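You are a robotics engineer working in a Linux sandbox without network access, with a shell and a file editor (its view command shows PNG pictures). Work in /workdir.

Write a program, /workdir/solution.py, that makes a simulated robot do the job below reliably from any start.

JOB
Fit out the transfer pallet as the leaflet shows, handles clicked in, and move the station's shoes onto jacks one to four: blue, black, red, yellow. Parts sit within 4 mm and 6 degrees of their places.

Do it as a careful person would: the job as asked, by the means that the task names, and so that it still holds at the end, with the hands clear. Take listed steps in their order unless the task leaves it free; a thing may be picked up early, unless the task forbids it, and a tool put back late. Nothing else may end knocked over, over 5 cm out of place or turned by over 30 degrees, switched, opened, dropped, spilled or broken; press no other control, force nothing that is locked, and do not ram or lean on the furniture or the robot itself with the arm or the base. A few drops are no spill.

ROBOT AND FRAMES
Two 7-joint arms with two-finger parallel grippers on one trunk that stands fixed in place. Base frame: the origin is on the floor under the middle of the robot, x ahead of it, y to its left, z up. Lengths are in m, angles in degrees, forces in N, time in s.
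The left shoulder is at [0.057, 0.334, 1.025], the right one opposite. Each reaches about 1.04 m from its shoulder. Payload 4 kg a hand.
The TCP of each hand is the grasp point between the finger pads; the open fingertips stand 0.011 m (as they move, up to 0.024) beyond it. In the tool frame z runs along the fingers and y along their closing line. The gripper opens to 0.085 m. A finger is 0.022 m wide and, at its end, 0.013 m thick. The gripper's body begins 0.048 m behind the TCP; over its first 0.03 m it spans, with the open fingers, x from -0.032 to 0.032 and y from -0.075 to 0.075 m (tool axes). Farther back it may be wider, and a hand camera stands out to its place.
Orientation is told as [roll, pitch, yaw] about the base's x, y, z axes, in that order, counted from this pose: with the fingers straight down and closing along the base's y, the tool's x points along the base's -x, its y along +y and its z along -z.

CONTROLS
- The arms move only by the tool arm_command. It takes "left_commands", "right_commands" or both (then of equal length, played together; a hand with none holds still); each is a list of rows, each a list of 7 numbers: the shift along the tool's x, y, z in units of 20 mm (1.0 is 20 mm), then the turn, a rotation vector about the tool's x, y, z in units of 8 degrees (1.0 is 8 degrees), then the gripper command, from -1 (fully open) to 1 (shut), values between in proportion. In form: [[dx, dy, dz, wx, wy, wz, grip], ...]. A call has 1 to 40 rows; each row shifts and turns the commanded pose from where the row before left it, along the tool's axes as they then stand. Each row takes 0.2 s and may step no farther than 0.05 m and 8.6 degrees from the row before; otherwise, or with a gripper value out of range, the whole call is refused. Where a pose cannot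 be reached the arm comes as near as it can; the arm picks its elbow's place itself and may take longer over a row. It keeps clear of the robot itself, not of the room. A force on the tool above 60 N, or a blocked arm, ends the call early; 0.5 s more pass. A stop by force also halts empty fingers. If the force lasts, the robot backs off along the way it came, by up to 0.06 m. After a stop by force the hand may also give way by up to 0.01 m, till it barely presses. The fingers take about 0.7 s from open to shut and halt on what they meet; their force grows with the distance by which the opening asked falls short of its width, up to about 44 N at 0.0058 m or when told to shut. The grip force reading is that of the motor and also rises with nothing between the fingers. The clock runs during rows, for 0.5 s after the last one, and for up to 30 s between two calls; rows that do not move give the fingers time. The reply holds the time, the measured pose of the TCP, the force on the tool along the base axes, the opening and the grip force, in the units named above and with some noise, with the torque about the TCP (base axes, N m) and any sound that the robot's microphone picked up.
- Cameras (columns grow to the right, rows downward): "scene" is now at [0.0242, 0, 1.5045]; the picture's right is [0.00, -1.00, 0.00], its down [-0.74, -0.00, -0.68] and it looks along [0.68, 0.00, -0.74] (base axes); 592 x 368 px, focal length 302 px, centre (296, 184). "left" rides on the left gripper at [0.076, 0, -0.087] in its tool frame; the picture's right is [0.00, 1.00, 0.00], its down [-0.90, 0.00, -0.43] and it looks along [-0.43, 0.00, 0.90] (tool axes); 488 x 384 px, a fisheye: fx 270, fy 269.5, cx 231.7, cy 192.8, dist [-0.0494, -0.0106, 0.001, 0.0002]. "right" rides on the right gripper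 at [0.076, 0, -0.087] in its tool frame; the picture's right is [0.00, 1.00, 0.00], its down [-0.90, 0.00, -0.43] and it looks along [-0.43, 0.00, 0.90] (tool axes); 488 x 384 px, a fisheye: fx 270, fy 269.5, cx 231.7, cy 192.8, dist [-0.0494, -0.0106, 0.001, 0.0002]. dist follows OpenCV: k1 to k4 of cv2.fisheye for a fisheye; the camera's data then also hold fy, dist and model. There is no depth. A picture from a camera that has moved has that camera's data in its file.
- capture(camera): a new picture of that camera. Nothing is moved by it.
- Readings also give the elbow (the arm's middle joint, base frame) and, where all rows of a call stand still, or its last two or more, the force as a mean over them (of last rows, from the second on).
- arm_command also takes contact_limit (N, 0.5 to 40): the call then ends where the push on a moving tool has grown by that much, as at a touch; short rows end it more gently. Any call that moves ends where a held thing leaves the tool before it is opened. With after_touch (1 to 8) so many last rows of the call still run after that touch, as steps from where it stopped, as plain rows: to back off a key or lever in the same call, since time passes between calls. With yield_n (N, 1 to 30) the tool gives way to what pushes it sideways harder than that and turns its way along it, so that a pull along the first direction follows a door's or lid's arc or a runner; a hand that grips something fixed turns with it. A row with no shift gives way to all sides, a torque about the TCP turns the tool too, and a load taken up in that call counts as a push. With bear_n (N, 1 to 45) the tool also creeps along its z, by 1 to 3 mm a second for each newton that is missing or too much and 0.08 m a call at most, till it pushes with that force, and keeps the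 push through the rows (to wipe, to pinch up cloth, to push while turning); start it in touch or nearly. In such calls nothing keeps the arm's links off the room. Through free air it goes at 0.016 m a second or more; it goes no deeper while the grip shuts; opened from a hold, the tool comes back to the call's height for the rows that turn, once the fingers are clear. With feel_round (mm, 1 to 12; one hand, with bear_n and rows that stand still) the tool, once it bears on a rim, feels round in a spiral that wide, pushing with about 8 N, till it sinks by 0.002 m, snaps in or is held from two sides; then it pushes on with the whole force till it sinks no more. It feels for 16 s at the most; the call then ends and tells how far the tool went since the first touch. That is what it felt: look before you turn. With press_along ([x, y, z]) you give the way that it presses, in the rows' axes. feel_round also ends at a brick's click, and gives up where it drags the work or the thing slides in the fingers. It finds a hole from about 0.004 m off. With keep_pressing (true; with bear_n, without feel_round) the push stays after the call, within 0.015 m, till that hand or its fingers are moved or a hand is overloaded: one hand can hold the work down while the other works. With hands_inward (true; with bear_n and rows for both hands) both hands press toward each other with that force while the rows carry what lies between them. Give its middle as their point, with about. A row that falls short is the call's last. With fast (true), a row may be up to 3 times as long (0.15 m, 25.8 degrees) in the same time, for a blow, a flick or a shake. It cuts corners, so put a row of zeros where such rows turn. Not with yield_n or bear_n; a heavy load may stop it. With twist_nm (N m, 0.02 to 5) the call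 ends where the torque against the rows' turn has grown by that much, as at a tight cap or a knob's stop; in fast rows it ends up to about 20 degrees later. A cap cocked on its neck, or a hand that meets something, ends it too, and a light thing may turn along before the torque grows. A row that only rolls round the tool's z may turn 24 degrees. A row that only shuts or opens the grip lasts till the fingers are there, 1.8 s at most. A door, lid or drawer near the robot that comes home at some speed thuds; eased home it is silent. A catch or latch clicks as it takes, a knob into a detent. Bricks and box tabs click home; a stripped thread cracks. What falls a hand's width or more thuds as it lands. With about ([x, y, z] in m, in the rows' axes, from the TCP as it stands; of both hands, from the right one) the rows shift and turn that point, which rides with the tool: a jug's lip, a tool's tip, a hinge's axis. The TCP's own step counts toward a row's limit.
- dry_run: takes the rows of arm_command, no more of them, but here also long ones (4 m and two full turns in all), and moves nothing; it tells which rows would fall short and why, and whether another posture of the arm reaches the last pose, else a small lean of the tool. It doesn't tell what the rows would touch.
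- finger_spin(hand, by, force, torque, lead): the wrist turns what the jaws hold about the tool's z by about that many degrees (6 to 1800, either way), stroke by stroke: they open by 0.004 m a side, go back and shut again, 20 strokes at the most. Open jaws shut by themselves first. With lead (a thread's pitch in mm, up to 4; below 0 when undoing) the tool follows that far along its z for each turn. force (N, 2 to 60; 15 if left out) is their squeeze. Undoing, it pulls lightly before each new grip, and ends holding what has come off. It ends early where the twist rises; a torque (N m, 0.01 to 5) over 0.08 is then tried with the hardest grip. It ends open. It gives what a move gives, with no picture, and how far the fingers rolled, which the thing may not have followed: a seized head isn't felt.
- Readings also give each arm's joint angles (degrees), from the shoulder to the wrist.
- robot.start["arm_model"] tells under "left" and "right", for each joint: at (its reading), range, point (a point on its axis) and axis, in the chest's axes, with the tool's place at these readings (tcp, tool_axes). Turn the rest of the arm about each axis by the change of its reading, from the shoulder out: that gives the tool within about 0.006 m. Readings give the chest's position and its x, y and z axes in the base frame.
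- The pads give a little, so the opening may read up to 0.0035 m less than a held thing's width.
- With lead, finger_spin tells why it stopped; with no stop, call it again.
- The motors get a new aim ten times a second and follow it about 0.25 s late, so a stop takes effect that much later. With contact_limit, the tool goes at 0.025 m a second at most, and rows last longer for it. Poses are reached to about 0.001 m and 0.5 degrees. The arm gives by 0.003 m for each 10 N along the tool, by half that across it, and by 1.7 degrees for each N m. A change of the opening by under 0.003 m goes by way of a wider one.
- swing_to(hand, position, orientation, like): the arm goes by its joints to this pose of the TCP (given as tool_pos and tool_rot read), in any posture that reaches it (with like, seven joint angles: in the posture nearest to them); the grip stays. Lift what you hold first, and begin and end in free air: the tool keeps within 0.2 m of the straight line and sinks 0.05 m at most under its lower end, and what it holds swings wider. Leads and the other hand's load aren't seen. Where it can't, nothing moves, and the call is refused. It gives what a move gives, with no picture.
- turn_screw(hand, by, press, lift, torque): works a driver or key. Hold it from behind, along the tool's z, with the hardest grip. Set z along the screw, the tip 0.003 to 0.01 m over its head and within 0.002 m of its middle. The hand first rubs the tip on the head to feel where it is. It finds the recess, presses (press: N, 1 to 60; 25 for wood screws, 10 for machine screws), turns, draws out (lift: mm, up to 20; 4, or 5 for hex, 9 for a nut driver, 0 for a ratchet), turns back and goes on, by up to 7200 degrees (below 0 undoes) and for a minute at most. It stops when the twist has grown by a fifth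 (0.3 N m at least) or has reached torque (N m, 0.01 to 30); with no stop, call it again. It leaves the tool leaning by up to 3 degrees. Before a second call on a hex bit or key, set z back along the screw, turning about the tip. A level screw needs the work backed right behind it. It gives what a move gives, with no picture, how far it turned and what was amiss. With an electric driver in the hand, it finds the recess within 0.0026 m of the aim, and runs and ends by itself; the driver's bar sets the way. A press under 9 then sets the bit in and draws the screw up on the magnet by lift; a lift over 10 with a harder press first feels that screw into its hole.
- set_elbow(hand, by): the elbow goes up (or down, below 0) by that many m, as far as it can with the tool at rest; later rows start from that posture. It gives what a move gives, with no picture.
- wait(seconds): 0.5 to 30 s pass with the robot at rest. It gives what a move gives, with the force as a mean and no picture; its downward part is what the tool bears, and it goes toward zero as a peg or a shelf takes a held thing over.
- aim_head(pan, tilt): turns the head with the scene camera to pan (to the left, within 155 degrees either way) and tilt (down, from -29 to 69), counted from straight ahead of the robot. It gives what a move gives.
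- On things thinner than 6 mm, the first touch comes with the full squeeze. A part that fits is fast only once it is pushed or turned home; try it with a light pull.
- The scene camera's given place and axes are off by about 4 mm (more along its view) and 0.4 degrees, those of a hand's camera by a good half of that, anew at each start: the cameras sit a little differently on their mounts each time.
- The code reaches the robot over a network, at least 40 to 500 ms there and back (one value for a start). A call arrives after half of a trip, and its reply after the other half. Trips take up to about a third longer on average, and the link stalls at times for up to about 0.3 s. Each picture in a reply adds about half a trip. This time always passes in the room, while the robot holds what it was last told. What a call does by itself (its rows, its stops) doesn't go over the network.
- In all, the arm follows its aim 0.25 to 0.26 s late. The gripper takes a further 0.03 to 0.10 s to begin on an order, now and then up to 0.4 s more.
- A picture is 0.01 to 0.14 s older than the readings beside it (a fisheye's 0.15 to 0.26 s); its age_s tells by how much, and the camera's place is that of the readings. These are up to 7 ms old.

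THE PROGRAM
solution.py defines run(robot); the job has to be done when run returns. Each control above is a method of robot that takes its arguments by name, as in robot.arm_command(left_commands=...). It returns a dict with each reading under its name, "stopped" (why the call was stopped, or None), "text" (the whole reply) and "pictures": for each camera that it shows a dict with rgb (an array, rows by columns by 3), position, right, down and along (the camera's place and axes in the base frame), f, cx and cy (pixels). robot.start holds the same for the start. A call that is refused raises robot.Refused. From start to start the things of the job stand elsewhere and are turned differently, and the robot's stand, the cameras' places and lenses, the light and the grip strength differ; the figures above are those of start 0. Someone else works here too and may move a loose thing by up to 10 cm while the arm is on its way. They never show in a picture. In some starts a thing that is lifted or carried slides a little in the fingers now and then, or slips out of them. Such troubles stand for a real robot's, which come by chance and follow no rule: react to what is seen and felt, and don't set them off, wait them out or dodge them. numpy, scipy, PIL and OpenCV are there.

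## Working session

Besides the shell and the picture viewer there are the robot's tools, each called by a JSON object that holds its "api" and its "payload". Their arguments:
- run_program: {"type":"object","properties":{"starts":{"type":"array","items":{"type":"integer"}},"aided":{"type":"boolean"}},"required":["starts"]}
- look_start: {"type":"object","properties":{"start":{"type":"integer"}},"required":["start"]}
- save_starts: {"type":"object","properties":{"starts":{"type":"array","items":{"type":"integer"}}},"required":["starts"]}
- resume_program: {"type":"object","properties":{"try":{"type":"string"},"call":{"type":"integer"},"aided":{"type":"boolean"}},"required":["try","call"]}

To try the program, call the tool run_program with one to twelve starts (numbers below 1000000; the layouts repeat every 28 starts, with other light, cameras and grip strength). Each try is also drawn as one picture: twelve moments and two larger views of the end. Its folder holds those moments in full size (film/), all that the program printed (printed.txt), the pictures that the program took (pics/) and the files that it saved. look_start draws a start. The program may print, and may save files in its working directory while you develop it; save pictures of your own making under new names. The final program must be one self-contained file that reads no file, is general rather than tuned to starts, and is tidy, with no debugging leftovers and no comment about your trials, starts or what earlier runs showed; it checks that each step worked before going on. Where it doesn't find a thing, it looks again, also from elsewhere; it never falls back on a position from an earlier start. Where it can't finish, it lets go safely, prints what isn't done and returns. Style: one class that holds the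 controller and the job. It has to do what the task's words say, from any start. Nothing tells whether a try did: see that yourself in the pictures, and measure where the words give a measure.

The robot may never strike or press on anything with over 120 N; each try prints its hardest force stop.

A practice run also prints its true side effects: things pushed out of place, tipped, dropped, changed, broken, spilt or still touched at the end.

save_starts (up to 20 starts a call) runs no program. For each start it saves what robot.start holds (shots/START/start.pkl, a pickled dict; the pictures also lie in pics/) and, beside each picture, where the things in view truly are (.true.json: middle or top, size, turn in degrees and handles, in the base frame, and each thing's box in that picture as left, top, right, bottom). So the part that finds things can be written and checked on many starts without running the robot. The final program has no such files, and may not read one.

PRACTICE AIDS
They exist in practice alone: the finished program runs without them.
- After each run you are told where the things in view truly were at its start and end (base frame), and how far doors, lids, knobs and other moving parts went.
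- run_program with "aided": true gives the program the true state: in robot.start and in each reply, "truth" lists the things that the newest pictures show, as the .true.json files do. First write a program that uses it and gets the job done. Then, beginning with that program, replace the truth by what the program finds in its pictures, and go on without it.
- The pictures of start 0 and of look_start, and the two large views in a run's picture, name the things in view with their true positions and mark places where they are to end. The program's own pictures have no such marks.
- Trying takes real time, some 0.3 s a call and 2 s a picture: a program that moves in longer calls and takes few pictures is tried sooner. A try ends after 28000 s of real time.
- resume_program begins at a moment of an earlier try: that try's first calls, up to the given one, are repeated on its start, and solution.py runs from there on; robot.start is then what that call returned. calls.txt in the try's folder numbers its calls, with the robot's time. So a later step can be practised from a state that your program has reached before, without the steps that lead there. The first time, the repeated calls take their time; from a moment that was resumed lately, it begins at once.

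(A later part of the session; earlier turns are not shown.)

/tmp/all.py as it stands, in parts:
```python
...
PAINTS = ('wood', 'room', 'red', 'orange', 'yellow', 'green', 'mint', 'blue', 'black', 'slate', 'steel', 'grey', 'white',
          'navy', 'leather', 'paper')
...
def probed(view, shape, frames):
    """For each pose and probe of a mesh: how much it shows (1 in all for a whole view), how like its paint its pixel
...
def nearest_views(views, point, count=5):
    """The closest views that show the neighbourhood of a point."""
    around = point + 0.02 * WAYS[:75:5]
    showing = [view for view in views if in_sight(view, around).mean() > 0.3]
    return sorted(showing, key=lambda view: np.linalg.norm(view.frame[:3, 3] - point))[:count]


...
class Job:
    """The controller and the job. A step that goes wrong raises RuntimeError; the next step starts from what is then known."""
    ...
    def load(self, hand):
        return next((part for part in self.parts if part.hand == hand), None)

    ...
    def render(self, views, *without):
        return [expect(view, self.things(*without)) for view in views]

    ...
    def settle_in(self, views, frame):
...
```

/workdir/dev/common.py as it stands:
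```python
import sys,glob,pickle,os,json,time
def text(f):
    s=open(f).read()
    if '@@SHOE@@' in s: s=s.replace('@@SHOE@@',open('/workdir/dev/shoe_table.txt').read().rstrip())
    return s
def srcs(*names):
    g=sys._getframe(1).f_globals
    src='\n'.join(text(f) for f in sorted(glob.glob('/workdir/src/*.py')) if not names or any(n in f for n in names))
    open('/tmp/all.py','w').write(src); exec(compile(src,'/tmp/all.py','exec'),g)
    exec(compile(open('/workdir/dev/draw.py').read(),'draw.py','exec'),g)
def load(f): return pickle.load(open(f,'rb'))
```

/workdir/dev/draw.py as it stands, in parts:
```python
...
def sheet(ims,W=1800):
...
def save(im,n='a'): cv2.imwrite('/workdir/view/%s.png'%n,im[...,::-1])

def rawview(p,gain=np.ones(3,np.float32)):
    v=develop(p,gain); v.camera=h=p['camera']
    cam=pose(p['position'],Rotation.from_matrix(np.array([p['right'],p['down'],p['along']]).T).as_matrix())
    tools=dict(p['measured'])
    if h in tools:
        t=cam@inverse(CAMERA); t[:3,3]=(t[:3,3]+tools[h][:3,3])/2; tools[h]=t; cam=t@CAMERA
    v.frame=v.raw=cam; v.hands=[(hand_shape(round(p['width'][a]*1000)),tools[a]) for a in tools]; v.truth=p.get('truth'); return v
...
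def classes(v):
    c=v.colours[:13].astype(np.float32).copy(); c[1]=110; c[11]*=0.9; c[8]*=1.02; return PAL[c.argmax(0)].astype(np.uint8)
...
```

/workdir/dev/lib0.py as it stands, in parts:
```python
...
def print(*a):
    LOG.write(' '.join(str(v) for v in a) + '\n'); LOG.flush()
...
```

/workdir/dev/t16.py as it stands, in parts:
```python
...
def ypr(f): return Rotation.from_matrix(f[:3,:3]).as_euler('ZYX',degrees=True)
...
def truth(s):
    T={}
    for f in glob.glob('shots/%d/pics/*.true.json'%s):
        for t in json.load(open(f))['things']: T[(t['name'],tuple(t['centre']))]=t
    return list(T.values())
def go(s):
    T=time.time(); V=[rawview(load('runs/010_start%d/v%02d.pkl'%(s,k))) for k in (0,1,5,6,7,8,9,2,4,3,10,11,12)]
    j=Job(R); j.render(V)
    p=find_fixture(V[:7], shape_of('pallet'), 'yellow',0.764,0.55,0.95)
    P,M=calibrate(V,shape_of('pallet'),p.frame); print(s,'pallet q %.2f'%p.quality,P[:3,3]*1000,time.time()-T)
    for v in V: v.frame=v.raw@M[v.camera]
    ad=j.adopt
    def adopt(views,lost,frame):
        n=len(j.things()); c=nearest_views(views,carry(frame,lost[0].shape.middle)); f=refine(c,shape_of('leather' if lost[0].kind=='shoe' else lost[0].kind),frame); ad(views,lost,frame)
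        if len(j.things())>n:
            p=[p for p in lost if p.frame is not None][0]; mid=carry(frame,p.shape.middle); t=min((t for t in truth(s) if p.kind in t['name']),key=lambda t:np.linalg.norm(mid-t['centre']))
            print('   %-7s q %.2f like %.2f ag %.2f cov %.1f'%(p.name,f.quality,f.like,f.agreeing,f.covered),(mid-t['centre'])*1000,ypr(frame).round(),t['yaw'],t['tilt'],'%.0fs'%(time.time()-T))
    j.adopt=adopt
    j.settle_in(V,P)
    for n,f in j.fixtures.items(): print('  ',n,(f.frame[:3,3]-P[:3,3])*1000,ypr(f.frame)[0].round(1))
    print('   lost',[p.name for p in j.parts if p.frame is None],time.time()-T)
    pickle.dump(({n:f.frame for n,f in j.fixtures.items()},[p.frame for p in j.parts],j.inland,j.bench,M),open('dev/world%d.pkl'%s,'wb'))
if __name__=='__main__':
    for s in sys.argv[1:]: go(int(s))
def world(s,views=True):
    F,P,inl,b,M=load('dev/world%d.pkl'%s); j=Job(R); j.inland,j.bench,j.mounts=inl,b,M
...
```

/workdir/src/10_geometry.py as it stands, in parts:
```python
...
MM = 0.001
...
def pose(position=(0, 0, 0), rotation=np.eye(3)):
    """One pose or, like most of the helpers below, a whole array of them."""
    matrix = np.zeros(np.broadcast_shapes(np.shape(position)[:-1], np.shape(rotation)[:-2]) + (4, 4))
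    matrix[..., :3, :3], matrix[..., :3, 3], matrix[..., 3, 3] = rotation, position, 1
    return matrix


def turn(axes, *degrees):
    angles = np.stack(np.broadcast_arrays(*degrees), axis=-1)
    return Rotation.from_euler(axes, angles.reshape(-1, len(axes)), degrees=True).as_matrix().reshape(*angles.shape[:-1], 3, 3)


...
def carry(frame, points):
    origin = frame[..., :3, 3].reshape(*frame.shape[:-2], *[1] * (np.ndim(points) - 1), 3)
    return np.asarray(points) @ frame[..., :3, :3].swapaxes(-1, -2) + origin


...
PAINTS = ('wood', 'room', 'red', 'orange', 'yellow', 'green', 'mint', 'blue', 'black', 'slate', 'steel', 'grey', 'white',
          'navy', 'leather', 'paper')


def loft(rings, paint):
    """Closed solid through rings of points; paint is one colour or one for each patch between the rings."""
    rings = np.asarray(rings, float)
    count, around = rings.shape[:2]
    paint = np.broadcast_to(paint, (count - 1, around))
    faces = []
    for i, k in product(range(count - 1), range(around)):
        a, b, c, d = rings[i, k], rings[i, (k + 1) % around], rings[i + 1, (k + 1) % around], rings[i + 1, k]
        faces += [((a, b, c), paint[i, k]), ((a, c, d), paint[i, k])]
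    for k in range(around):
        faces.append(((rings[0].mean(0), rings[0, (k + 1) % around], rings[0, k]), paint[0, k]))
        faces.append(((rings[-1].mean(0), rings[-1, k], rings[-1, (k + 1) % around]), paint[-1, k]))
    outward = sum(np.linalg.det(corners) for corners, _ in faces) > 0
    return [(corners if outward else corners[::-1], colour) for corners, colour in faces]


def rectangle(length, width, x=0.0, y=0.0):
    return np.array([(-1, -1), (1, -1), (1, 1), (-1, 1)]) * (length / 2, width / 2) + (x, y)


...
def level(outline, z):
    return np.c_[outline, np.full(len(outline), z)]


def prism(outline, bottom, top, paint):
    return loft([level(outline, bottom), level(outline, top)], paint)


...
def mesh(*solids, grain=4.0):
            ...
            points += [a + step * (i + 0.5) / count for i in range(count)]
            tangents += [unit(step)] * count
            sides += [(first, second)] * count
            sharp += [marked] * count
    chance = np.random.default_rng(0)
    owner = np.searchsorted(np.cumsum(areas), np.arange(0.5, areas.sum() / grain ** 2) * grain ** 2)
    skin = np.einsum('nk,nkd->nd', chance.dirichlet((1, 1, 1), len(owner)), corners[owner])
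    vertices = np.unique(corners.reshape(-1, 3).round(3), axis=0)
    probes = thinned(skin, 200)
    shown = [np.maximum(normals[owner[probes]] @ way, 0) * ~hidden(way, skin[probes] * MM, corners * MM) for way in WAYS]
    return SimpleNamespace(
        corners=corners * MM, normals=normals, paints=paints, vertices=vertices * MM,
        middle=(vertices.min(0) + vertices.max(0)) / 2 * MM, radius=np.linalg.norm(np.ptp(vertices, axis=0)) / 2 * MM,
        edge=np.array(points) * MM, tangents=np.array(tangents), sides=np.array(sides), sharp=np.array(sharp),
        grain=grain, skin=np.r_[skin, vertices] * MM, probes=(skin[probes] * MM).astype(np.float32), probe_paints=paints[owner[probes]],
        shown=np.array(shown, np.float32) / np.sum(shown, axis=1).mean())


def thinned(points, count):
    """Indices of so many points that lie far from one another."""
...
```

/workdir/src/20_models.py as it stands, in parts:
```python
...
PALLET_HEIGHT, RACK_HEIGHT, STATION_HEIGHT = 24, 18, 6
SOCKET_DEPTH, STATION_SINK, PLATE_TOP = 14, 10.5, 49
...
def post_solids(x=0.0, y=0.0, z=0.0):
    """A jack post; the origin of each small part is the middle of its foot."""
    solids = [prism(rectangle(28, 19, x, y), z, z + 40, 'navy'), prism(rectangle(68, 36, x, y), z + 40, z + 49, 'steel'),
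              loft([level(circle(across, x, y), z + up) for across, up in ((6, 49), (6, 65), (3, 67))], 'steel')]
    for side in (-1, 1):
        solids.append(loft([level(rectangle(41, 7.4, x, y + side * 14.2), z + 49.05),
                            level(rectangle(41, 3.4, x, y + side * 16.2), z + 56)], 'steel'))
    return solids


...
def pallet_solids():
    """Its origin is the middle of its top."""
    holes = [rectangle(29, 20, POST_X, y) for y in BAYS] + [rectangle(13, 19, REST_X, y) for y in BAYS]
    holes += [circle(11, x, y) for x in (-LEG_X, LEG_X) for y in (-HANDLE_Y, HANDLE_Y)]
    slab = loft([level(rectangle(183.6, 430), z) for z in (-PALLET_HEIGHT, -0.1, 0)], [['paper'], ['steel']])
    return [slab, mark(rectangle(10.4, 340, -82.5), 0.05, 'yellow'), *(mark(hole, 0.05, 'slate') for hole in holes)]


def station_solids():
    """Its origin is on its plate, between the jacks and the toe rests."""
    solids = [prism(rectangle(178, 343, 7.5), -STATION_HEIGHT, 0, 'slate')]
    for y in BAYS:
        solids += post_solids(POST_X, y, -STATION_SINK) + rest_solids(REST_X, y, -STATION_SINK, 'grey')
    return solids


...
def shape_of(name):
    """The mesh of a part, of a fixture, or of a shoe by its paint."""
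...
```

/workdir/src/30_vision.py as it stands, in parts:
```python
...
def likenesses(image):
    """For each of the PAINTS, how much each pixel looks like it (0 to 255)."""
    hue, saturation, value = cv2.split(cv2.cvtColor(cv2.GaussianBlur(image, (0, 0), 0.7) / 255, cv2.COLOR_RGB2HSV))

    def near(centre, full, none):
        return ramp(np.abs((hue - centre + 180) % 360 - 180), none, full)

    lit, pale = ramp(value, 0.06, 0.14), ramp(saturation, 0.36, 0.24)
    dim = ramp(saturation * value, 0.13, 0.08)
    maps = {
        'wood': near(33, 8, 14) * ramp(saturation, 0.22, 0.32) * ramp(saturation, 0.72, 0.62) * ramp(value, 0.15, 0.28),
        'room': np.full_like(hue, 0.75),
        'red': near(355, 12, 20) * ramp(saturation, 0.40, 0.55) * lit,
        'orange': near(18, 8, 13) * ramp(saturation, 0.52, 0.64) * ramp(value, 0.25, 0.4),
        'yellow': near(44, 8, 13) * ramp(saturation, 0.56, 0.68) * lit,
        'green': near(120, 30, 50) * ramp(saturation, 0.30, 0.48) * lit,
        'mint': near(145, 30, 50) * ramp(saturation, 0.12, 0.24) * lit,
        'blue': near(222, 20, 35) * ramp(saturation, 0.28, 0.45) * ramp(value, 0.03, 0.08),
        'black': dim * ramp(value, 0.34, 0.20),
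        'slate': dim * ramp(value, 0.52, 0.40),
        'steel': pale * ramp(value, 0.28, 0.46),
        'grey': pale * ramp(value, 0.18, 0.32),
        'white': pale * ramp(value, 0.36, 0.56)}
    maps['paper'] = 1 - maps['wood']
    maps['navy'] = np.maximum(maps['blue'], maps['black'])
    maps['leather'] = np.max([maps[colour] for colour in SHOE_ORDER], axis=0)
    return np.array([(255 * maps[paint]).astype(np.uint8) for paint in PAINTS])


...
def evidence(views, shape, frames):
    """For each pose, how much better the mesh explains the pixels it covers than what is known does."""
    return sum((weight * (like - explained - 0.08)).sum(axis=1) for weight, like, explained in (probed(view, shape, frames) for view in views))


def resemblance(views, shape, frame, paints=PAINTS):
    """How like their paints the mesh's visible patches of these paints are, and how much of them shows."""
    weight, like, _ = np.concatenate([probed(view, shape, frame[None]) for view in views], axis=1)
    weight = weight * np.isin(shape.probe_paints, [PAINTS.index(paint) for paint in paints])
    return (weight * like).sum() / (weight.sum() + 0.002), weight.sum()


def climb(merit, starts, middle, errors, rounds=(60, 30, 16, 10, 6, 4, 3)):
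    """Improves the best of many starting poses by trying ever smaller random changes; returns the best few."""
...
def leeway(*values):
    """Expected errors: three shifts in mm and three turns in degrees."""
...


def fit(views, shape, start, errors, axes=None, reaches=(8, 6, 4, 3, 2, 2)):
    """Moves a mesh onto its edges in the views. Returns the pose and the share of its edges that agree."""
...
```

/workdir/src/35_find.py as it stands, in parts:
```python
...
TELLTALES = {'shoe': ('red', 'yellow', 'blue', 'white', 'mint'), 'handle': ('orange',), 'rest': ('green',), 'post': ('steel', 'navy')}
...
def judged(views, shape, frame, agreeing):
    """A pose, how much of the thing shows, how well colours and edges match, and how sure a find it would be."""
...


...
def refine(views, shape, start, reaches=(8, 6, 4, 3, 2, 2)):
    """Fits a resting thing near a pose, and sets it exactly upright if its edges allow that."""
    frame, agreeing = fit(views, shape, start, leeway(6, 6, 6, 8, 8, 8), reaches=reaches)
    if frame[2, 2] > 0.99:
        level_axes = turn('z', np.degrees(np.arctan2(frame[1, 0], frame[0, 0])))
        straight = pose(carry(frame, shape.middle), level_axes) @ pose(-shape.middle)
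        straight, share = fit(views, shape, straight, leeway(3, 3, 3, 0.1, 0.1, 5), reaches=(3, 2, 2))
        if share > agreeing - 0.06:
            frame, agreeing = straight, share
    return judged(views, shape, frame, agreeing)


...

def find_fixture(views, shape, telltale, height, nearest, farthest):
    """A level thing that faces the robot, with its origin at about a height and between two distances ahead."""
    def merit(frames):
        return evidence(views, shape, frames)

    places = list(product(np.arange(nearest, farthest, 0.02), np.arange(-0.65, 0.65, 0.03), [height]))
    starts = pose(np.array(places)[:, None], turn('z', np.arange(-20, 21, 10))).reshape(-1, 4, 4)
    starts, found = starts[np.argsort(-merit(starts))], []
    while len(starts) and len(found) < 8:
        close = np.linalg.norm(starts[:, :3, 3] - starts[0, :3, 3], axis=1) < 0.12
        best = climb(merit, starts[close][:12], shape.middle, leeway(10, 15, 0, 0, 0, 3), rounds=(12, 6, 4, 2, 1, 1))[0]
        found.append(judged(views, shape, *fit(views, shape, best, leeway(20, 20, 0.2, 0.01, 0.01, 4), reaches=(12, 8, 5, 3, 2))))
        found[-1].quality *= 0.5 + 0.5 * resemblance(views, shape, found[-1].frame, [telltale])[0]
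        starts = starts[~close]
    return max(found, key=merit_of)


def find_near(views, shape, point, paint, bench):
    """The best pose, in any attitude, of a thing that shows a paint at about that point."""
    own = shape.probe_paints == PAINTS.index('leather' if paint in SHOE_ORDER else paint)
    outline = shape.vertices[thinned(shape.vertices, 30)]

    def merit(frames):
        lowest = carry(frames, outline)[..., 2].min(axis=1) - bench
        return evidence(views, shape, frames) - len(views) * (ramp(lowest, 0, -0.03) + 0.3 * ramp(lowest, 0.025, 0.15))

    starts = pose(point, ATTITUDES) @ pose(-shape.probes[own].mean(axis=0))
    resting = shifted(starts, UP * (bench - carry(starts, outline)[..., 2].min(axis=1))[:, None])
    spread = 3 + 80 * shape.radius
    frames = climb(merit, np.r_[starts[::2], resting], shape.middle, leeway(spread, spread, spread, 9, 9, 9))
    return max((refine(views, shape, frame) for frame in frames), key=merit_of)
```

View /workdir/view/a.png

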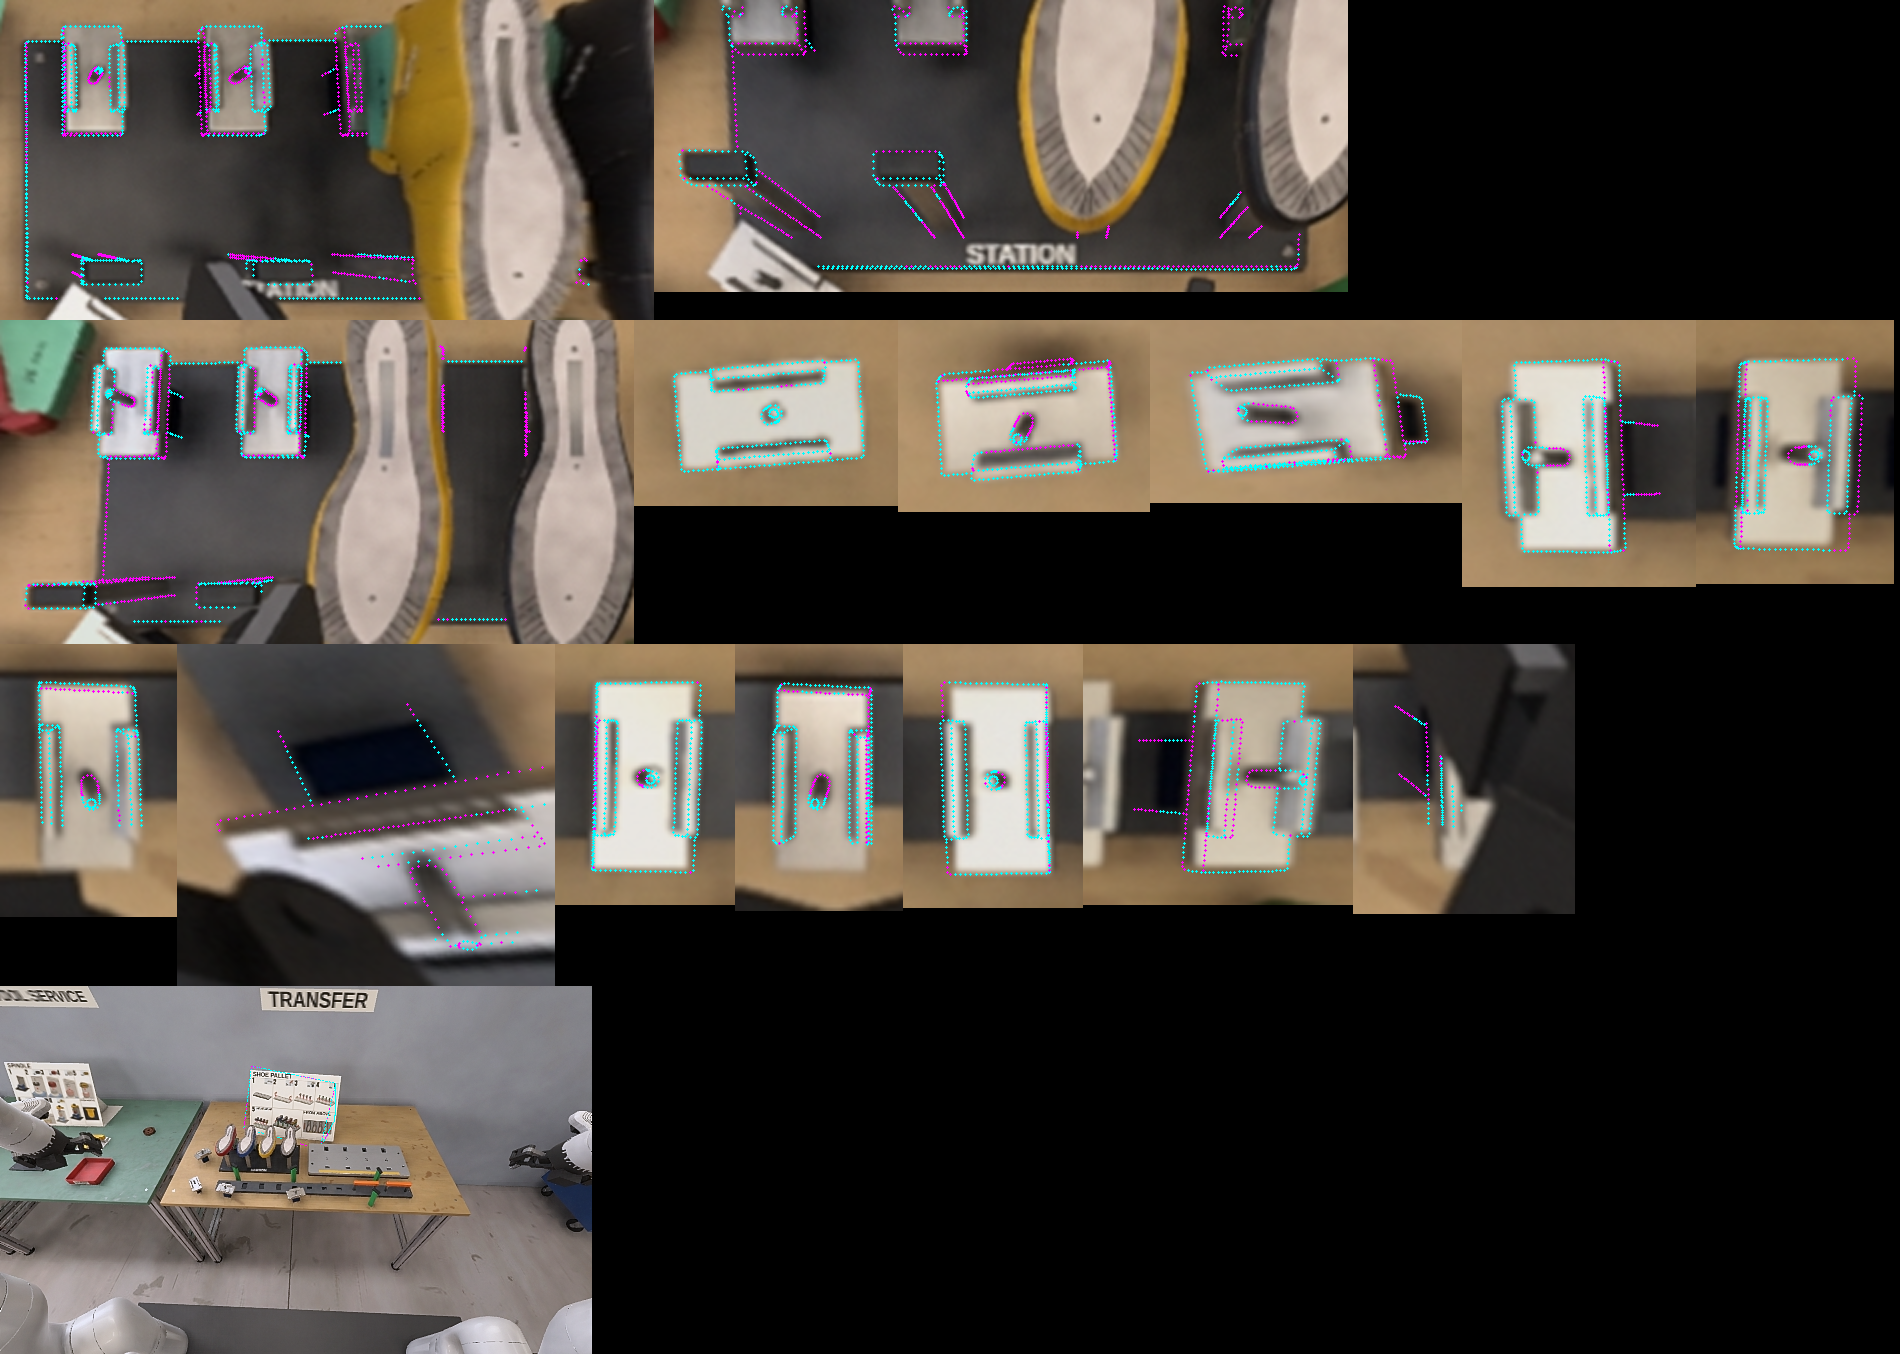

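```bash
cd /workdir && python3 - <<'E'
s=open('src/10_geometry.py').read()
s=s.replace('''def loft(rings, paint):
    """Closed solid through rings of points; paint is one colour or one for each patch between the rings."""''','''def loft(rings, paint, ends=None):
    """Closed solid through rings of points; paint is one colour or one for each patch between the rings."""''')
s=s.replace("rings[0, k]), paint[0, k]))","rings[0, k]), ends or paint[0, k]))").replace("around]), paint[-1, k]))","around]), ends or paint[-1, k]))")
s=s.replace('''def prism(outline, bottom, top, paint):
    return loft([level(outline, bottom), level(outline, top)], paint)''','''def prism(outline, bottom, top, paint, ends=None):
    return loft([level(outline, bottom), level(outline, top)], paint, ends)''')
s=s.replace("'navy', 'leather', 'paper')","'navy', 'leather', 'paper', 'mirror')")
open('src/10_geometry.py','w').write(s)
s=open('src/30_vision.py').read()
s=s.replace("    maps['paper'] =","    maps['mirror'] = 0.55 + 0.45 * np.maximum(pale, dim)\n    maps['paper'] =")
open('src/30_vision.py','w').write(s)
s=open('src/20_models.py').read()
s=s.replace("z + 40, z + 49, 'steel'),","z + 40, z + 49, 'mirror', 'steel'),").replace("(3, 67))], 'steel')]","(3, 67))], 'mirror')]").replace("z + 56)], 'steel'))","z + 56)], 'mirror', 'steel'))").replace("-STATION_SINK, 'grey')","-STATION_SINK, 'mirror')")
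s=s.replace("""    slab = loft([level(rectangle(183.6, 430), z) for z in (-PALLET_HEIGHT, -0.1, 0)], [['paper'], ['steel']])
""","""    slab = prism(rectangle(183.6, 430), -PALLET_HEIGHT, 0, 'paper', 'steel')
""")
open('src/20_models.py','w').write(s)
s=open('src/35_find.py').read()
s=s.replace("    if frame[2, 2] > 0.99:","    if frame[2, 2] > 0.94:").replace("leeway(3, 3, 3, 0.1, 0.1, 5), reaches=(3, 2, 2))","leeway(3, 3, 3, 0.01, 0.01, 5), reaches=(5, 3, 2, 2))")
a=s.index("def find_fixture"); b=s.index("def find_near")
s=s[:a]+'''def find_fixture(views, shape, telltale, height, nearest, farthest):
    """A level thing that faces the robot, with its origin at a height and between two distances ahead."""
    def merit(frames):
        return evidence(views, shape, frames)

    def fitted(frame):
        seen = judged(views, shape, *fit(views, shape, frame, leeway(20, 20, 0.2, 0.01, 0.01, 4), reaches=(12, 8, 5, 3, 2)))
        seen.quality *= 0.5 + 0.5 * resemblance(views, shape, seen.frame, [telltale])[0]
        return seen

    places = list(product(np.arange(nearest, farthest, 0.02), np.arange(-0.65, 0.65, 0.03), [height]))
    starts = pose(np.array(places)[:, None], turn('z', np.arange(-20, 21, 10))).reshape(-1, 4, 4)
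    starts, found = starts[np.argsort(-merit(starts))], []
    while len(starts) and len(found) < 6:
        close = np.linalg.norm(starts[:, :3, 3] - starts[0, :3, 3], axis=1) < 0.12
        found.append(fitted(climb(merit, starts[close][:12], shape.middle, leeway(10, 15, 0, 0, 0, 3), rounds=(12, 6, 4, 2, 1, 1))[0]))
        starts = starts[~close]
    for sideways, angle in ((0, 4), (20, 0), (0, 7), (10, 2), (10, -2)):
        best = max(found, key=merit_of).frame
        found += [fitted(best @ pose((0, side * sideways * MM, 0), turn('z', side * angle))) for side in (1, -1)]
    return max(found, key=merit_of)


'''+s[b:]
open('src/35_find.py','w').write(s)
s=open('dev/t16.py').read()
s=s.replace("""    j.adopt=adopt
""","""    j.adopt=adopt
    global refine
    r0=refine; seen=[]
    def rf(views,shape,frame,**k):
        f=r0(views,shape,frame,**k); kind=[n for n in ('leather','handle','rest','post') if shape_of(n) is shape][0].replace('leather','shoe')
        d=min(np.linalg.norm(carry(f.frame,shape.middle)-t['centre']) for t in TR if kind in t['name']); seen.append((kind,d,f)); return f
    TR=truth(s); refine=rf
""").replace("""    j.settle_in(V,P)
""","""    j.settle_in(V,P); refine=r0
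    for k in TELLTALES:
        for lo,hi in ((0.006,0.03),(0.03,9)):
            c=sorted([x for x in seen if x[0]==k and lo<x[1]<hi and x[2].covered>0.5],key=lambda x:-x[2].quality)[:1]
            for _,d,f in c: print('   false',k,'%d mm q %.2f like %.2f ag %.2f cov %.1f'%(d*1000,f.quality,f.like,f.agreeing,f.covered),f.frame[:3,3])
""").replace("""            print('   %-7s q""","""            if p.kind=='post' or f.quality<0.56 or np.abs(mid-t['centre']).max()>0.002: print('   %-7s q""")
s=s.replace("for n,f in j.fixtures.items(): print('  ',n,(f.frame[:3,3]-P[:3,3])*1000,ypr(f.frame)[0].round(1))","print(*[(n,((f.frame[:3,3]-P[:3,3])*1000).round().tolist(),float(ypr(f.frame)[0].round(1))) for n,f in j.fixtures.items()][1:])")
open('dev/t16.py','w').write(s)
E
(OMP_NUM_THREADS=1 python3 dev/t16.py 8 1 2 > /tmp/a.txt 2>&1 &  OMP_NUM_THREADS=1 python3 dev/t16.py 3 11 14 > /tmp/b.txt 2>&1; wait; cat /tmp/a.txt /tmp/b.txt)
```

```text
8 pallet q 0.39 [ 760.2  -245.52  762.99] 8.984235048294067
   rest    q 0.56 like 0.71 ag 0.58 cov 2.8 [ 0.21 -0.05  0.15] [16.  0. -0.] 103.0 0 52s
   rest    q 0.53 like 0.66 ag 0.56 cov 2.7 [-0.08 -0.98 -1.  ] [166.  -0.  -0.] -106.0 0 52s
   post    q 0.72 like 0.92 ag 0.66 cov 5.2 [ 0.2  -0.47 -1.62] [54.  0.  0.] 144.0 0 61s
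   post    q 0.69 like 0.92 ag 0.59 cov 5.9 [ 0.25 -0.16 -2.46] [159.   0.   0.] -112.0 0 62s
   post    q 0.67 like 0.94 ag 0.56 cov 4.4 [ 0.02  0.14 -2.86] [-112.    0.   -0.] 159.0 0 62s
   post    q 0.64 like 0.95 ag 0.50 cov 4.3 [-0.76  0.17 -1.79] [-107.    0.   -0.] 164.0 0 62s
   false shoe 6 mm q 0.47 like 0.71 ag 0.36 cov 3.0 [0.56 0.28 0.76]
   false shoe 421 mm q 0.34 like 0.70 ag 0.16 cov 1.3 [ 1.06 -0.33  0.76]
   false rest 8 mm q 0.34 like 0.59 ag 0.34 cov 2.4 [0.63 0.1  0.75]
   false rest 36 mm q 0.02 like 0.27 ag 0.15 cov 2.5 [0.63 0.07 0.76]
   false post 490 mm q 0.50 like 0.91 ag 0.22 cov 2.3 [ 1.   -0.28  0.75]
('station', [-0.0, 430.0, -18.0], -0.2) ('rack', [-166.0, 197.0, -7.0], -0.0) ('leaflet', [202.0, 136.0, -23.0], 0.3)
   lost [] 62.63426756858826
1 pallet q 0.43 [ 760.4  -245.26  763.32] 6.196069240570068
   rest    q 0.54 like 0.68 ag 0.57 cov 2.7 [ 0.66 -0.36 -1.07] [157.  -0.   0.] -113.0 0 60s
   post    q 0.68 like 0.98 ag 0.56 cov 4.6 [ 0.57 -0.25 -1.41] [0. 0. 0.] -90.0 0 74s
   post    q 0.66 like 0.90 ag 0.52 cov 4.5 [ 1.39 -0.23  0.33] [-34.  -0.  -0.] -124.0 0 74s
   post    q 0.65 like 0.90 ag 0.50 cov 5.8 [ 0.15 -0.08  0.62] [-2. -0. -0.] -92.0 0 75s
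   post    q 0.64 like 0.94 ag 0.47 cov 4.2 [ 0.38 -0.87 -0.39] [-84.   0.  -0.] -175.0 0 75s
   false shoe 11 mm q 0.55 like 0.80 ag 0.45 cov 1.9 [0.81 0.15 0.77]
   false shoe 33 mm q 0.44 like 0.79 ag 0.25 cov 1.9 [0.79 0.18 0.75]
   false rest 15 mm q 0.20 like 0.43 ag 0.24 cov 2.3 [ 0.56 -0.01  0.74]
   false rest 130 mm q 0.44 like 0.67 ag 0.45 cov 1.0 [ 0.49 -0.05  0.85]
   false post 111 mm q 0.28 like 0.84 ag 0.21 cov 2.0 [0.68 0.1  0.77]
('station', [1.0, 430.0, -18.0], 0.4) ('rack', [-166.0, 194.0, -7.0], -0.0) ('leaflet', [172.0, 143.0, -24.0], 0.5)
   lost ['rest', 'rest'] 75.79573464393616
2 pallet q 0.37 [ 760.07 -344.73  763.17] 6.233952283859253
   red     q 0.55 like 0.72 ag 0.47 cov 4.9 [-0.19 -0.35  0.58] [116.  11. -80.] -64.0 81 44s
   rest    q 0.54 like 0.73 ag 0.61 cov 3.8 [ 0.54 -0.19  1.02] [22.  0. -0.] -69.0 0 55s
   post    q 0.70 like 0.95 ag 0.56 cov 4.4 [ 0.89 -0.01 -1.3 ] [129.  -0.  -0.] -141.0 0 64s
   post    q 0.69 like 0.90 ag 0.60 cov 4.2 [-0.35  0.01 -0.99] [72. -0. -0.] 162.0 0 64s
   post    q 0.66 like 0.95 ag 0.48 cov 5.0 [-0.29  0.63 -2.01] [-108.   -0.    0.] 162.0 0 64s
   post    q 0.67 like 0.92 ag 0.55 cov 5.6 [ 0.74 -0.11 -1.11] [63. -0.  0.] 153.0 0 64s
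   false shoe 9 mm q 0.52 like 0.83 ag 0.35 cov 2.7 [0.83 0.13 0.78]
   false shoe 360 mm q 0.37 like 0.70 ag 0.16 cov 1.5 [ 1.01 -0.39  0.78]
   false rest 74 mm q 0.55 like 0.73 ag 0.50 cov 0.7 [ 0.48 -0.34  0.9 ]
   false post 8 mm q 0.57 like 0.88 ag 0.42 cov 5.4 [0.68 0.33 0.74]
   false post 112 mm q 0.34 like 0.74 ag 0.20 cov 3.9 [0.69 0.2  0.74]
('station', [12.0, 433.0, -18.0], -5.1) ('rack', [-167.0, 198.0, -7.0], 0.0) ('leaflet', [168.0, 187.0, -24.0], -8.0)
   lost [] 64.93452572822571
3 pallet q 0.40 [ 760.65 -245.17  763.85] 10.069852113723755
   black   q 0.54 like 0.86 ag 0.50 cov 2.9 [0.27 0.41 0.59] [-0.  0.  0.] 180.0 0 51s
   post    q 0.72 like 0.97 ag 0.58 cov 4.2 [ 1.43  0.59 -0.5 ] [-0. -0. -0.] -90.0 0 68s
   post    q 0.72 like 0.98 ag 0.64 cov 4.5 [-0.06  0.8  -2.26] [ 0. -0. -0.] -90.0 0 69s
   post    q 0.71 like 0.95 ag 0.56 cov 5.3 [ 1.02  0.31 -1.31] [-85.   0.   0.] -175.0 0 69s
   post    q 0.65 like 0.97 ag 0.49 cov 4.1 [ 1.02  1.3  -0.88] [-0.  0.  0.] -90.0 0 72s
   false shoe 6 mm q 0.54 like 0.83 ag 0.41 cov 3.0 [0.81 0.15 0.78]
   false shoe 81 mm q 0.43 like 0.84 ag 0.24 cov 0.8 [0.76 0.16 0.77]
   false rest 111 mm q 0.57 like 0.77 ag 0.50 cov 0.7 [ 0.45 -0.27  0.89]
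   false post 495 mm q 0.54 like 0.98 ag 0.20 cov 1.2 [ 1.04 -0.19  0.75]
('station', [-0.0, 431.0, -19.0], -0.1) ('rack', [-167.0, 198.0, -8.0], -0.1) ('leaflet', [229.0, 144.0, -23.0], 10.3)
   lost [] 72.67490601539612
11 pallet q 0.35 [ 760.09 -245.18  762.69] 6.395619869232178
   rest    q 0.54 like 0.72 ag 0.50 cov 3.1 [ 0.2   0.28 -1.85] [-148.    0.    0.] 123.0 0 62s
   post    q 0.75 like 0.95 ag 0.64 cov 3.3 [ 0.56  0.77 -2.54] [80. -0. -0.] 170.0 0 70s
   post    q 0.67 like 0.95 ag 0.54 cov 3.8 [-0.7  -0.36 -3.39] [109.   0.   0.] 18.0 0 70s
   post    q 0.66 like 0.89 ag 0.57 cov 4.5 [ 0.02  0.82 -2.45] [-147.    0.   -0.] -57.0 0 70s
   post    q 0.65 like 0.91 ag 0.52 cov 4.7 [ 0.79  0.97 -3.09] [134.  -0.  -0.] 44.0 0 71s
   false shoe 6 mm q 0.57 like 0.87 ag 0.39 cov 2.7 [0.82 0.23 0.78]
   false shoe 38 mm q 0.42 like 0.76 ag 0.29 cov 2.3 [0.78 0.2  0.76]
   false handle 6 mm q 0.59 like 0.79 ag 0.57 cov 3.4 [ 0.58 -0.26  0.74]
   false rest 69 mm q 0.62 like 0.79 ag 0.58 cov 0.7 [ 0.45 -0.23  0.86]
   false post 66 mm q 0.69 like 0.92 ag 0.62 cov 1.2 [0.5  0.02 0.79]
('station', [-1.0, 430.0, -17.0], 0.6) ('rack', [-167.0, 197.0, -6.0], 0.0) ('leaflet', [161.0, 361.0, -24.0], -21.1)
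   lost [] 71.097336769104
14 pallet q 0.35 [ 759.58 -124.08  762.59] 6.589571714401245
   black   q 0.54 like 0.86 ag 0.53 cov 2.9 [-1.35 -0.2   0.74] [-0. -0. -0.] 180.0 0 42s
   rest    q 0.53 like 0.76 ag 0.51 cov 2.9 [-3.88 -3.06  0.1 ] [71.  6.  0.] 165.0 0 50s
   rest    q 0.60 like 0.74 ag 0.67 cov 0.7 [-51.6   23.89  67.51] [-112.   -0.    0.] 165.0 0 50s
   post    q 0.71 like 0.96 ag 0.59 cov 4.6 [-0.57 -0.05 -1.79] [ 0. -0. -0.] -90.0 0 59s
   post    q 0.66 like 0.95 ag 0.52 cov 5.6 [ 0.4   0.13 -1.37] [-1. -0. -0.] -90.0 0 64s
   post    q 0.66 like 0.93 ag 0.51 cov 4.6 [ 0.84 -0.1  -0.26] [140.  -0.  -0.] 51.0 0 64s
   post    q 0.69 like 0.98 ag 0.58 cov 4.5 [ 0.15  0.55 -1.65] [-0. -0. -0.] -90.0 0 68s
   false shoe 9 mm q 0.52 like 0.82 ag 0.41 cov 3.0 [0.81 0.15 0.77]
   false shoe 165 mm q 0.55 like 0.78 ag 0.46 cov 0.6 [0.54 0.31 0.79]
   false rest 7 mm q 0.42 like 0.72 ag 0.34 cov 3.4 [ 0.53 -0.33  0.74]
   false rest 67 mm q 0.61 like 0.77 ag 0.57 cov 0.7 [ 0.45 -0.01  0.87]
   false post 519 mm q 0.51 like 0.89 ag 0.19 cov 5.4 [ 0.84 -0.4   0.75]
('station', [-2.0, 310.0, -17.0], -0.7) ('rack', [-167.0, 77.0, -8.0], -0.1) ('leaflet', [235.0, 39.0, -24.0], 3.1)
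   lost [] 68.45019721984863
```

```bash
cd /workdir && cat > dev/t17.py <<'E'
import sys; sys.path.insert(0,'dev')
from t16 import *
V=[rawview(load('runs/010_start%d/v%02d.pkl'%(14,k))) for k in (0,1,5,6,7,8,9)]; j=Job(R); j.render(V); sh=shape_of('pallet')
for y in (-0.30,-0.245,-0.2,-0.16,-0.124): 
    f=pose((0.76,y,0.764)); print(y,[round(float(evidence([v],sh,f[None])[0]),2) for v in V],resemblance(V,sh,f),resemblance(V,sh,f,['yellow']))
ims=[rgb(V[2]),classes(V[2]),rgb(V[6]),classes(V[6])]
S={}
for s in (1,2,3,8,11):
    j,V=world(s)
    for p in j.parts:
        if p.frame is None: continue
        j.render(V,p)
        for v in nearest_views(V,carry(p.frame,p.shape.middle)):
            w,l,e=[a[0] for a in probed(v,p.shape,p.frame[None])]
            for k in set(p.shape.probe_paints):
                m=(p.shape.probe_paints==k)
                if w[m].sum()>0.02: S.setdefault((p.name,PAINTS[k]),[]).append(((w*l)[m].sum()/w[m].sum(),(w*e)[m].sum()/w[m].sum()))
    if s==1: ims+=[rgb(V[5]),classes(V[5])]
for k in sorted(S): print(k,len(S[k]),np.percentile(np.array(S[k])[:,0],(10,50,90)),np.percentile(np.array(S[k])[:,1],(50,90)))
save(sheet(ims,1980))
E
python3 dev/t17.py
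```

```text
-0.3 [0.35, 0.1, 0.55, 0.0, 0.0, -0.0, 0.56] (np.float64(0.705851268460944), np.float64(4.52528678673964)) (np.float64(0.0), np.float64(0.05972188435030037))
-0.245 [0.65, 0.3, 0.78, 0.0, 0.02, 0.04, 0.7] (np.float64(0.8047001764363569), np.float64(4.8535285311585294)) (np.float64(0.0), np.float64(0.05891844926469526))
-0.2 [0.46, 0.16, 0.56, 0.0, 0.04, 0.02, 0.65] (np.float64(0.7104822302456991), np.float64(5.083846116908603)) (np.float64(0.0), np.float64(0.07163947862376704))
-0.16 [0.43, 0.22, 0.54, 0.0, 0.11, -0.02, 0.69] (np.float64(0.7075705169635038), np.float64(5.253801849591337)) (np.float64(0.0), np.float64(0.07163947862376704))
-0.124 [0.52, 0.09, 0.49, -0.02, 0.1, -0.05, 0.88] (np.float64(0.6549774824424728), np.float64(6.172073179756656)) (np.float64(0.0), np.float64(0.07994162452583223))
('black', 'black') 25 [0.43 0.89 0.98] [0.73 0.91]
('black', 'grey') 18 [1. 1. 1.] [0.15 0.59]
('black', 'mint') 11 [0.67 0.68 0.89] [0.31 0.56]
('black', 'white') 16 [1. 1. 1.] [0.26 0.6 ]
('blue', 'blue') 24 [0.27 0.59 0.89] [0.2  0.47]
('blue', 'grey') 24 [0.98 1.   1.  ] [0.26 0.49]
('blue', 'mint') 14 [0.44 0.51 0.86] [0.12 0.19]
('blue', 'white') 24 [0.95 1.   1.  ] [0.05 0.25]
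('handle', 'orange') 45 [0.81 0.9  0.94] [0.08 0.23]
('handle', 'slate') 40 [0.61 0.85 1.  ] [0.86 1.  ]
('post', 'mirror') 92 [0.82 0.95 1.  ] [0.3 0.6]
('post', 'navy') 53 [0.25 0.78 1.  ] [0.29 1.  ]
('post', 'steel') 92 [0.94 0.98 1.  ] [0.04 0.26]
('red', 'grey') 19 [0.29 0.91 1.  ] [0.16 0.38]
('red', 'mint') 17 [0.16 0.56 0.95] [0.01 0.11]
('red', 'red') 23 [0.57 0.83 0.95] [0.02 0.07]
('red', 'white') 18 [0.28 0.9  1.  ] [0.09 0.35]
('rest', 'green') 84 [0.35 0.73 0.84] [0.05 0.38]
('rest', 'slate') 77 [0.66 0.84 0.99] [0.62 0.99]
('yellow', 'grey') 20 [0.74 0.95 1.  ] [0.25 0.39]
('yellow', 'mint') 5 [0.61 0.65 0.68] [0.11 0.13]
('yellow', 'white') 20 [0.96 1.   1.  ] [0.21 0.32]
('yellow', 'yellow') 20 [0.35 0.53 0.84] [0.14 0.26]
```

View /workdir/view/a.png

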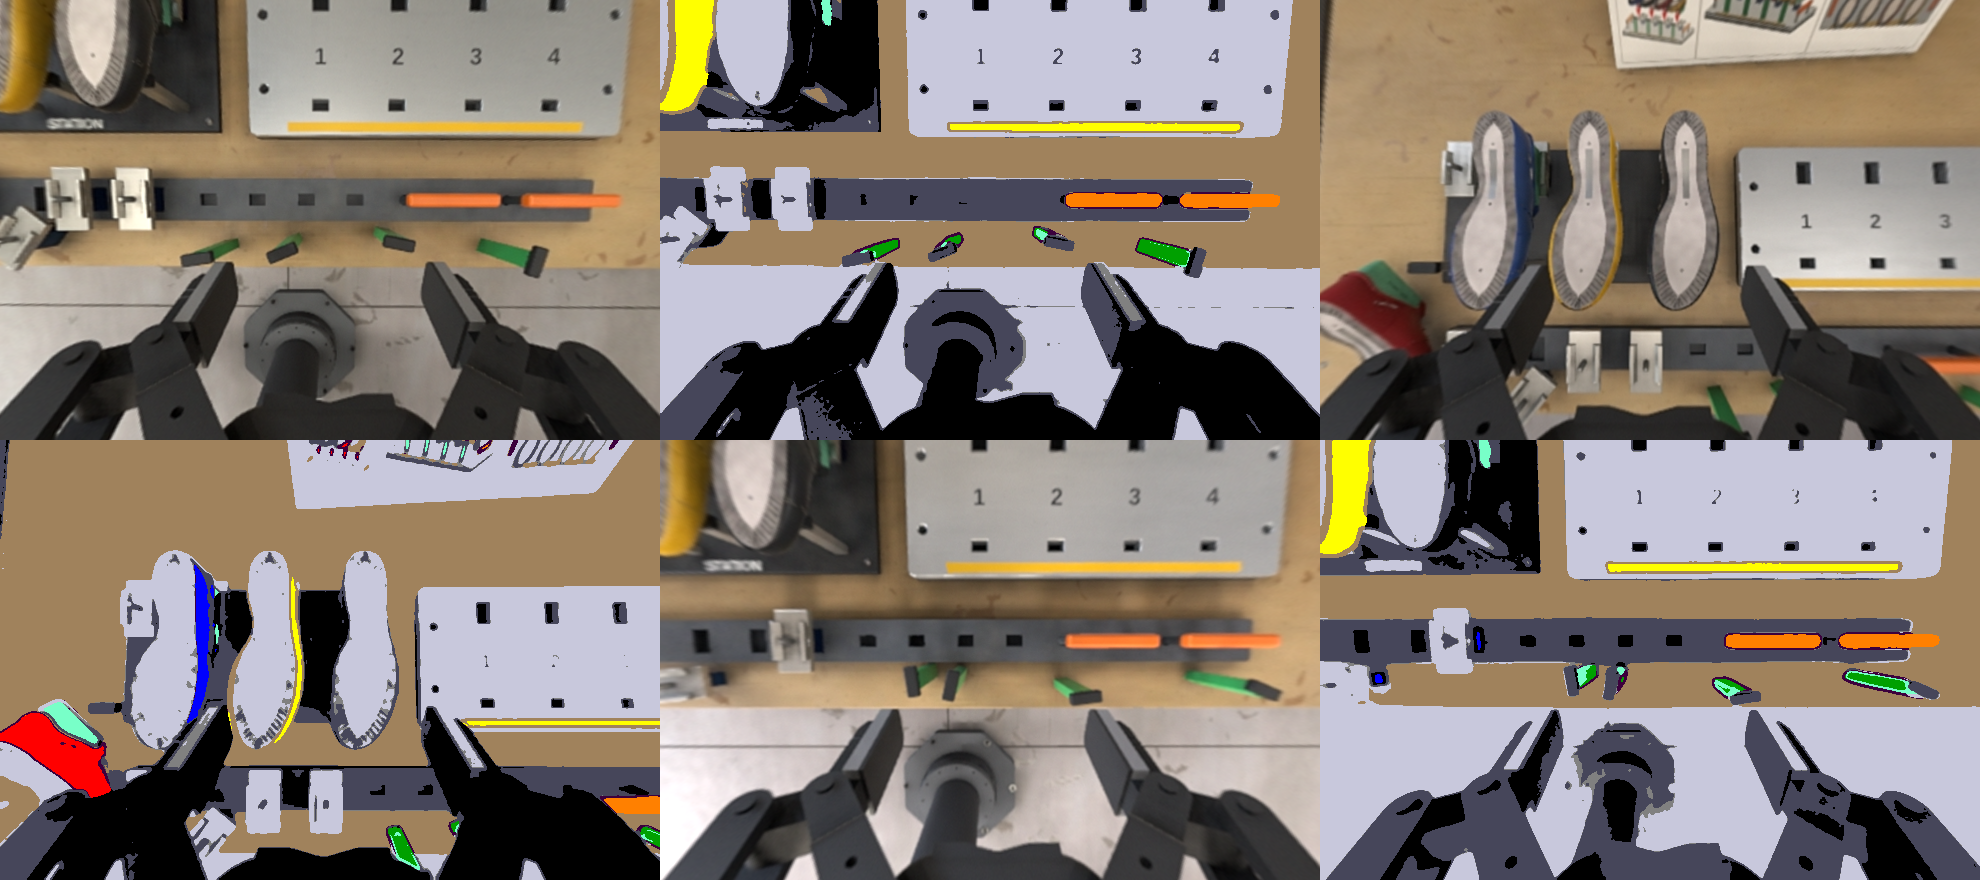

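```bash
cd /workdir && python3 - <<'E'
s=open('src/10_geometry.py').read()
s=s.replace("""    probes = thinned(skin, 200)
""","""    inside = cKDTree(np.array(points)[sharp]).query(skin)[0] > 0.5 * grain
    groups = [np.flatnonzero(inside & (paints[owner] == paint)) for paint in np.unique(paints[owner[inside]])]
    probes = np.concatenate([group[thinned(skin[group], max(10, 220 * len(group) // inside.sum()))] for group in groups])
""")
open('src/10_geometry.py','w').write(s)
E
cat > dev/t17.py <<'E'
import sys; sys.path.insert(0,'dev')
import t16
from t16 import *
V=[rawview(load('runs/010_start%d/v%02d.pkl'%(14,k))) for k in (0,1,5,6,7,8,9)]; j=Job(R); j.render(V); sh=shape_of('pallet')
j0=t16.judged
def jd(v,s,f,a):
    r=j0(v,s,f,a); print(f[:3,3],ypr(f)[0].round(),'like %.2f ag %.2f q %.2f cov %.1f'%(r.like,r.agreeing,r.quality,r.covered),'%.2f'%resemblance(v,s,f,['yellow'])[0],evidence(v,s,f[None])); return r
t16.judged=jd
find_fixture(V,sh,'yellow',0.764,0.55,0.95)
for n in ('pallet','rest','post','handle','red','station'): s=shape_of(n); print(n,{PAINTS[k]:int((s.probe_paints==k).sum()) for k in set(s.probe_paints)})
E
python3 dev/t17.py
```

```text
[ 0.76 -0.24  0.76] -0.0 like 0.85 ag 0.54 q 0.63 cov 5.2 0.81 [3.14]
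[ 0.76 -0.16  0.76] -0.0 like 0.72 ag 0.37 q 0.47 cov 6.0 0.55 [2.45]
[ 0.77 -0.02  0.76] -3.0 like 0.61 ag 0.19 q 0.33 cov 7.1 0.27 [2.4]
[0.77 0.06 0.76] -3.0 like 0.50 ag 0.15 q 0.25 cov 7.2 0.10 [1.55]
[ 0.77 -0.31  0.76] 3.0 like 0.71 ag 0.16 q 0.34 cov 4.8 0.36 [1.72]
[ 0.67 -0.06  0.76] -2.0 like 0.47 ag 0.10 q 0.19 cov 7.5 0.00 [0.89]
[ 0.76 -0.24  0.76] 0.0 like 0.85 ag 0.51 q 0.62 cov 5.2 0.83 [3.15]
[ 0.76 -0.24  0.76] -0.0 like 0.85 ag 0.54 q 0.63 cov 5.2 0.81 [3.16]
[ 0.76 -0.23  0.76] -0.0 like 0.72 ag 0.36 q 0.46 cov 5.3 0.73 [2.23]
[ 0.76 -0.26  0.76] -0.0 like 0.77 ag 0.37 q 0.50 cov 5.1 0.77 [2.58]
[ 0.76 -0.24  0.76] 1.0 like 0.85 ag 0.44 q 0.58 cov 5.2 0.79 [3.2]
[ 0.76 -0.25  0.76] -2.0 like 0.82 ag 0.32 q 0.50 cov 5.2 0.55 [2.83]
[ 0.76 -0.24  0.76] -0.0 like 0.85 ag 0.54 q 0.63 cov 5.2 0.81 [3.12]
[ 0.76 -0.25  0.76] -0.0 like 0.85 ag 0.55 q 0.64 cov 5.2 0.82 [3.15]
[ 0.76 -0.24  0.76] -0.0 like 0.85 ag 0.55 q 0.63 cov 5.2 0.80 [3.12]
[ 0.76 -0.25  0.76] -0.0 like 0.85 ag 0.52 q 0.62 cov 5.2 0.82 [3.13]
pallet {'slate': 10, 'steel': 187, 'yellow': 10, 'paper': 28}
rest {'slate': 35, 'green': 184}
post {'mirror': 50, 'steel': 86, 'navy': 83}
handle {'slate': 76, 'orange': 143}
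red {'red': 141, 'mint': 39, 'black': 1, 'grey': 17, 'white': 21}
station {'mirror': 28, 'slate': 158, 'steel': 16, 'navy': 17}
```

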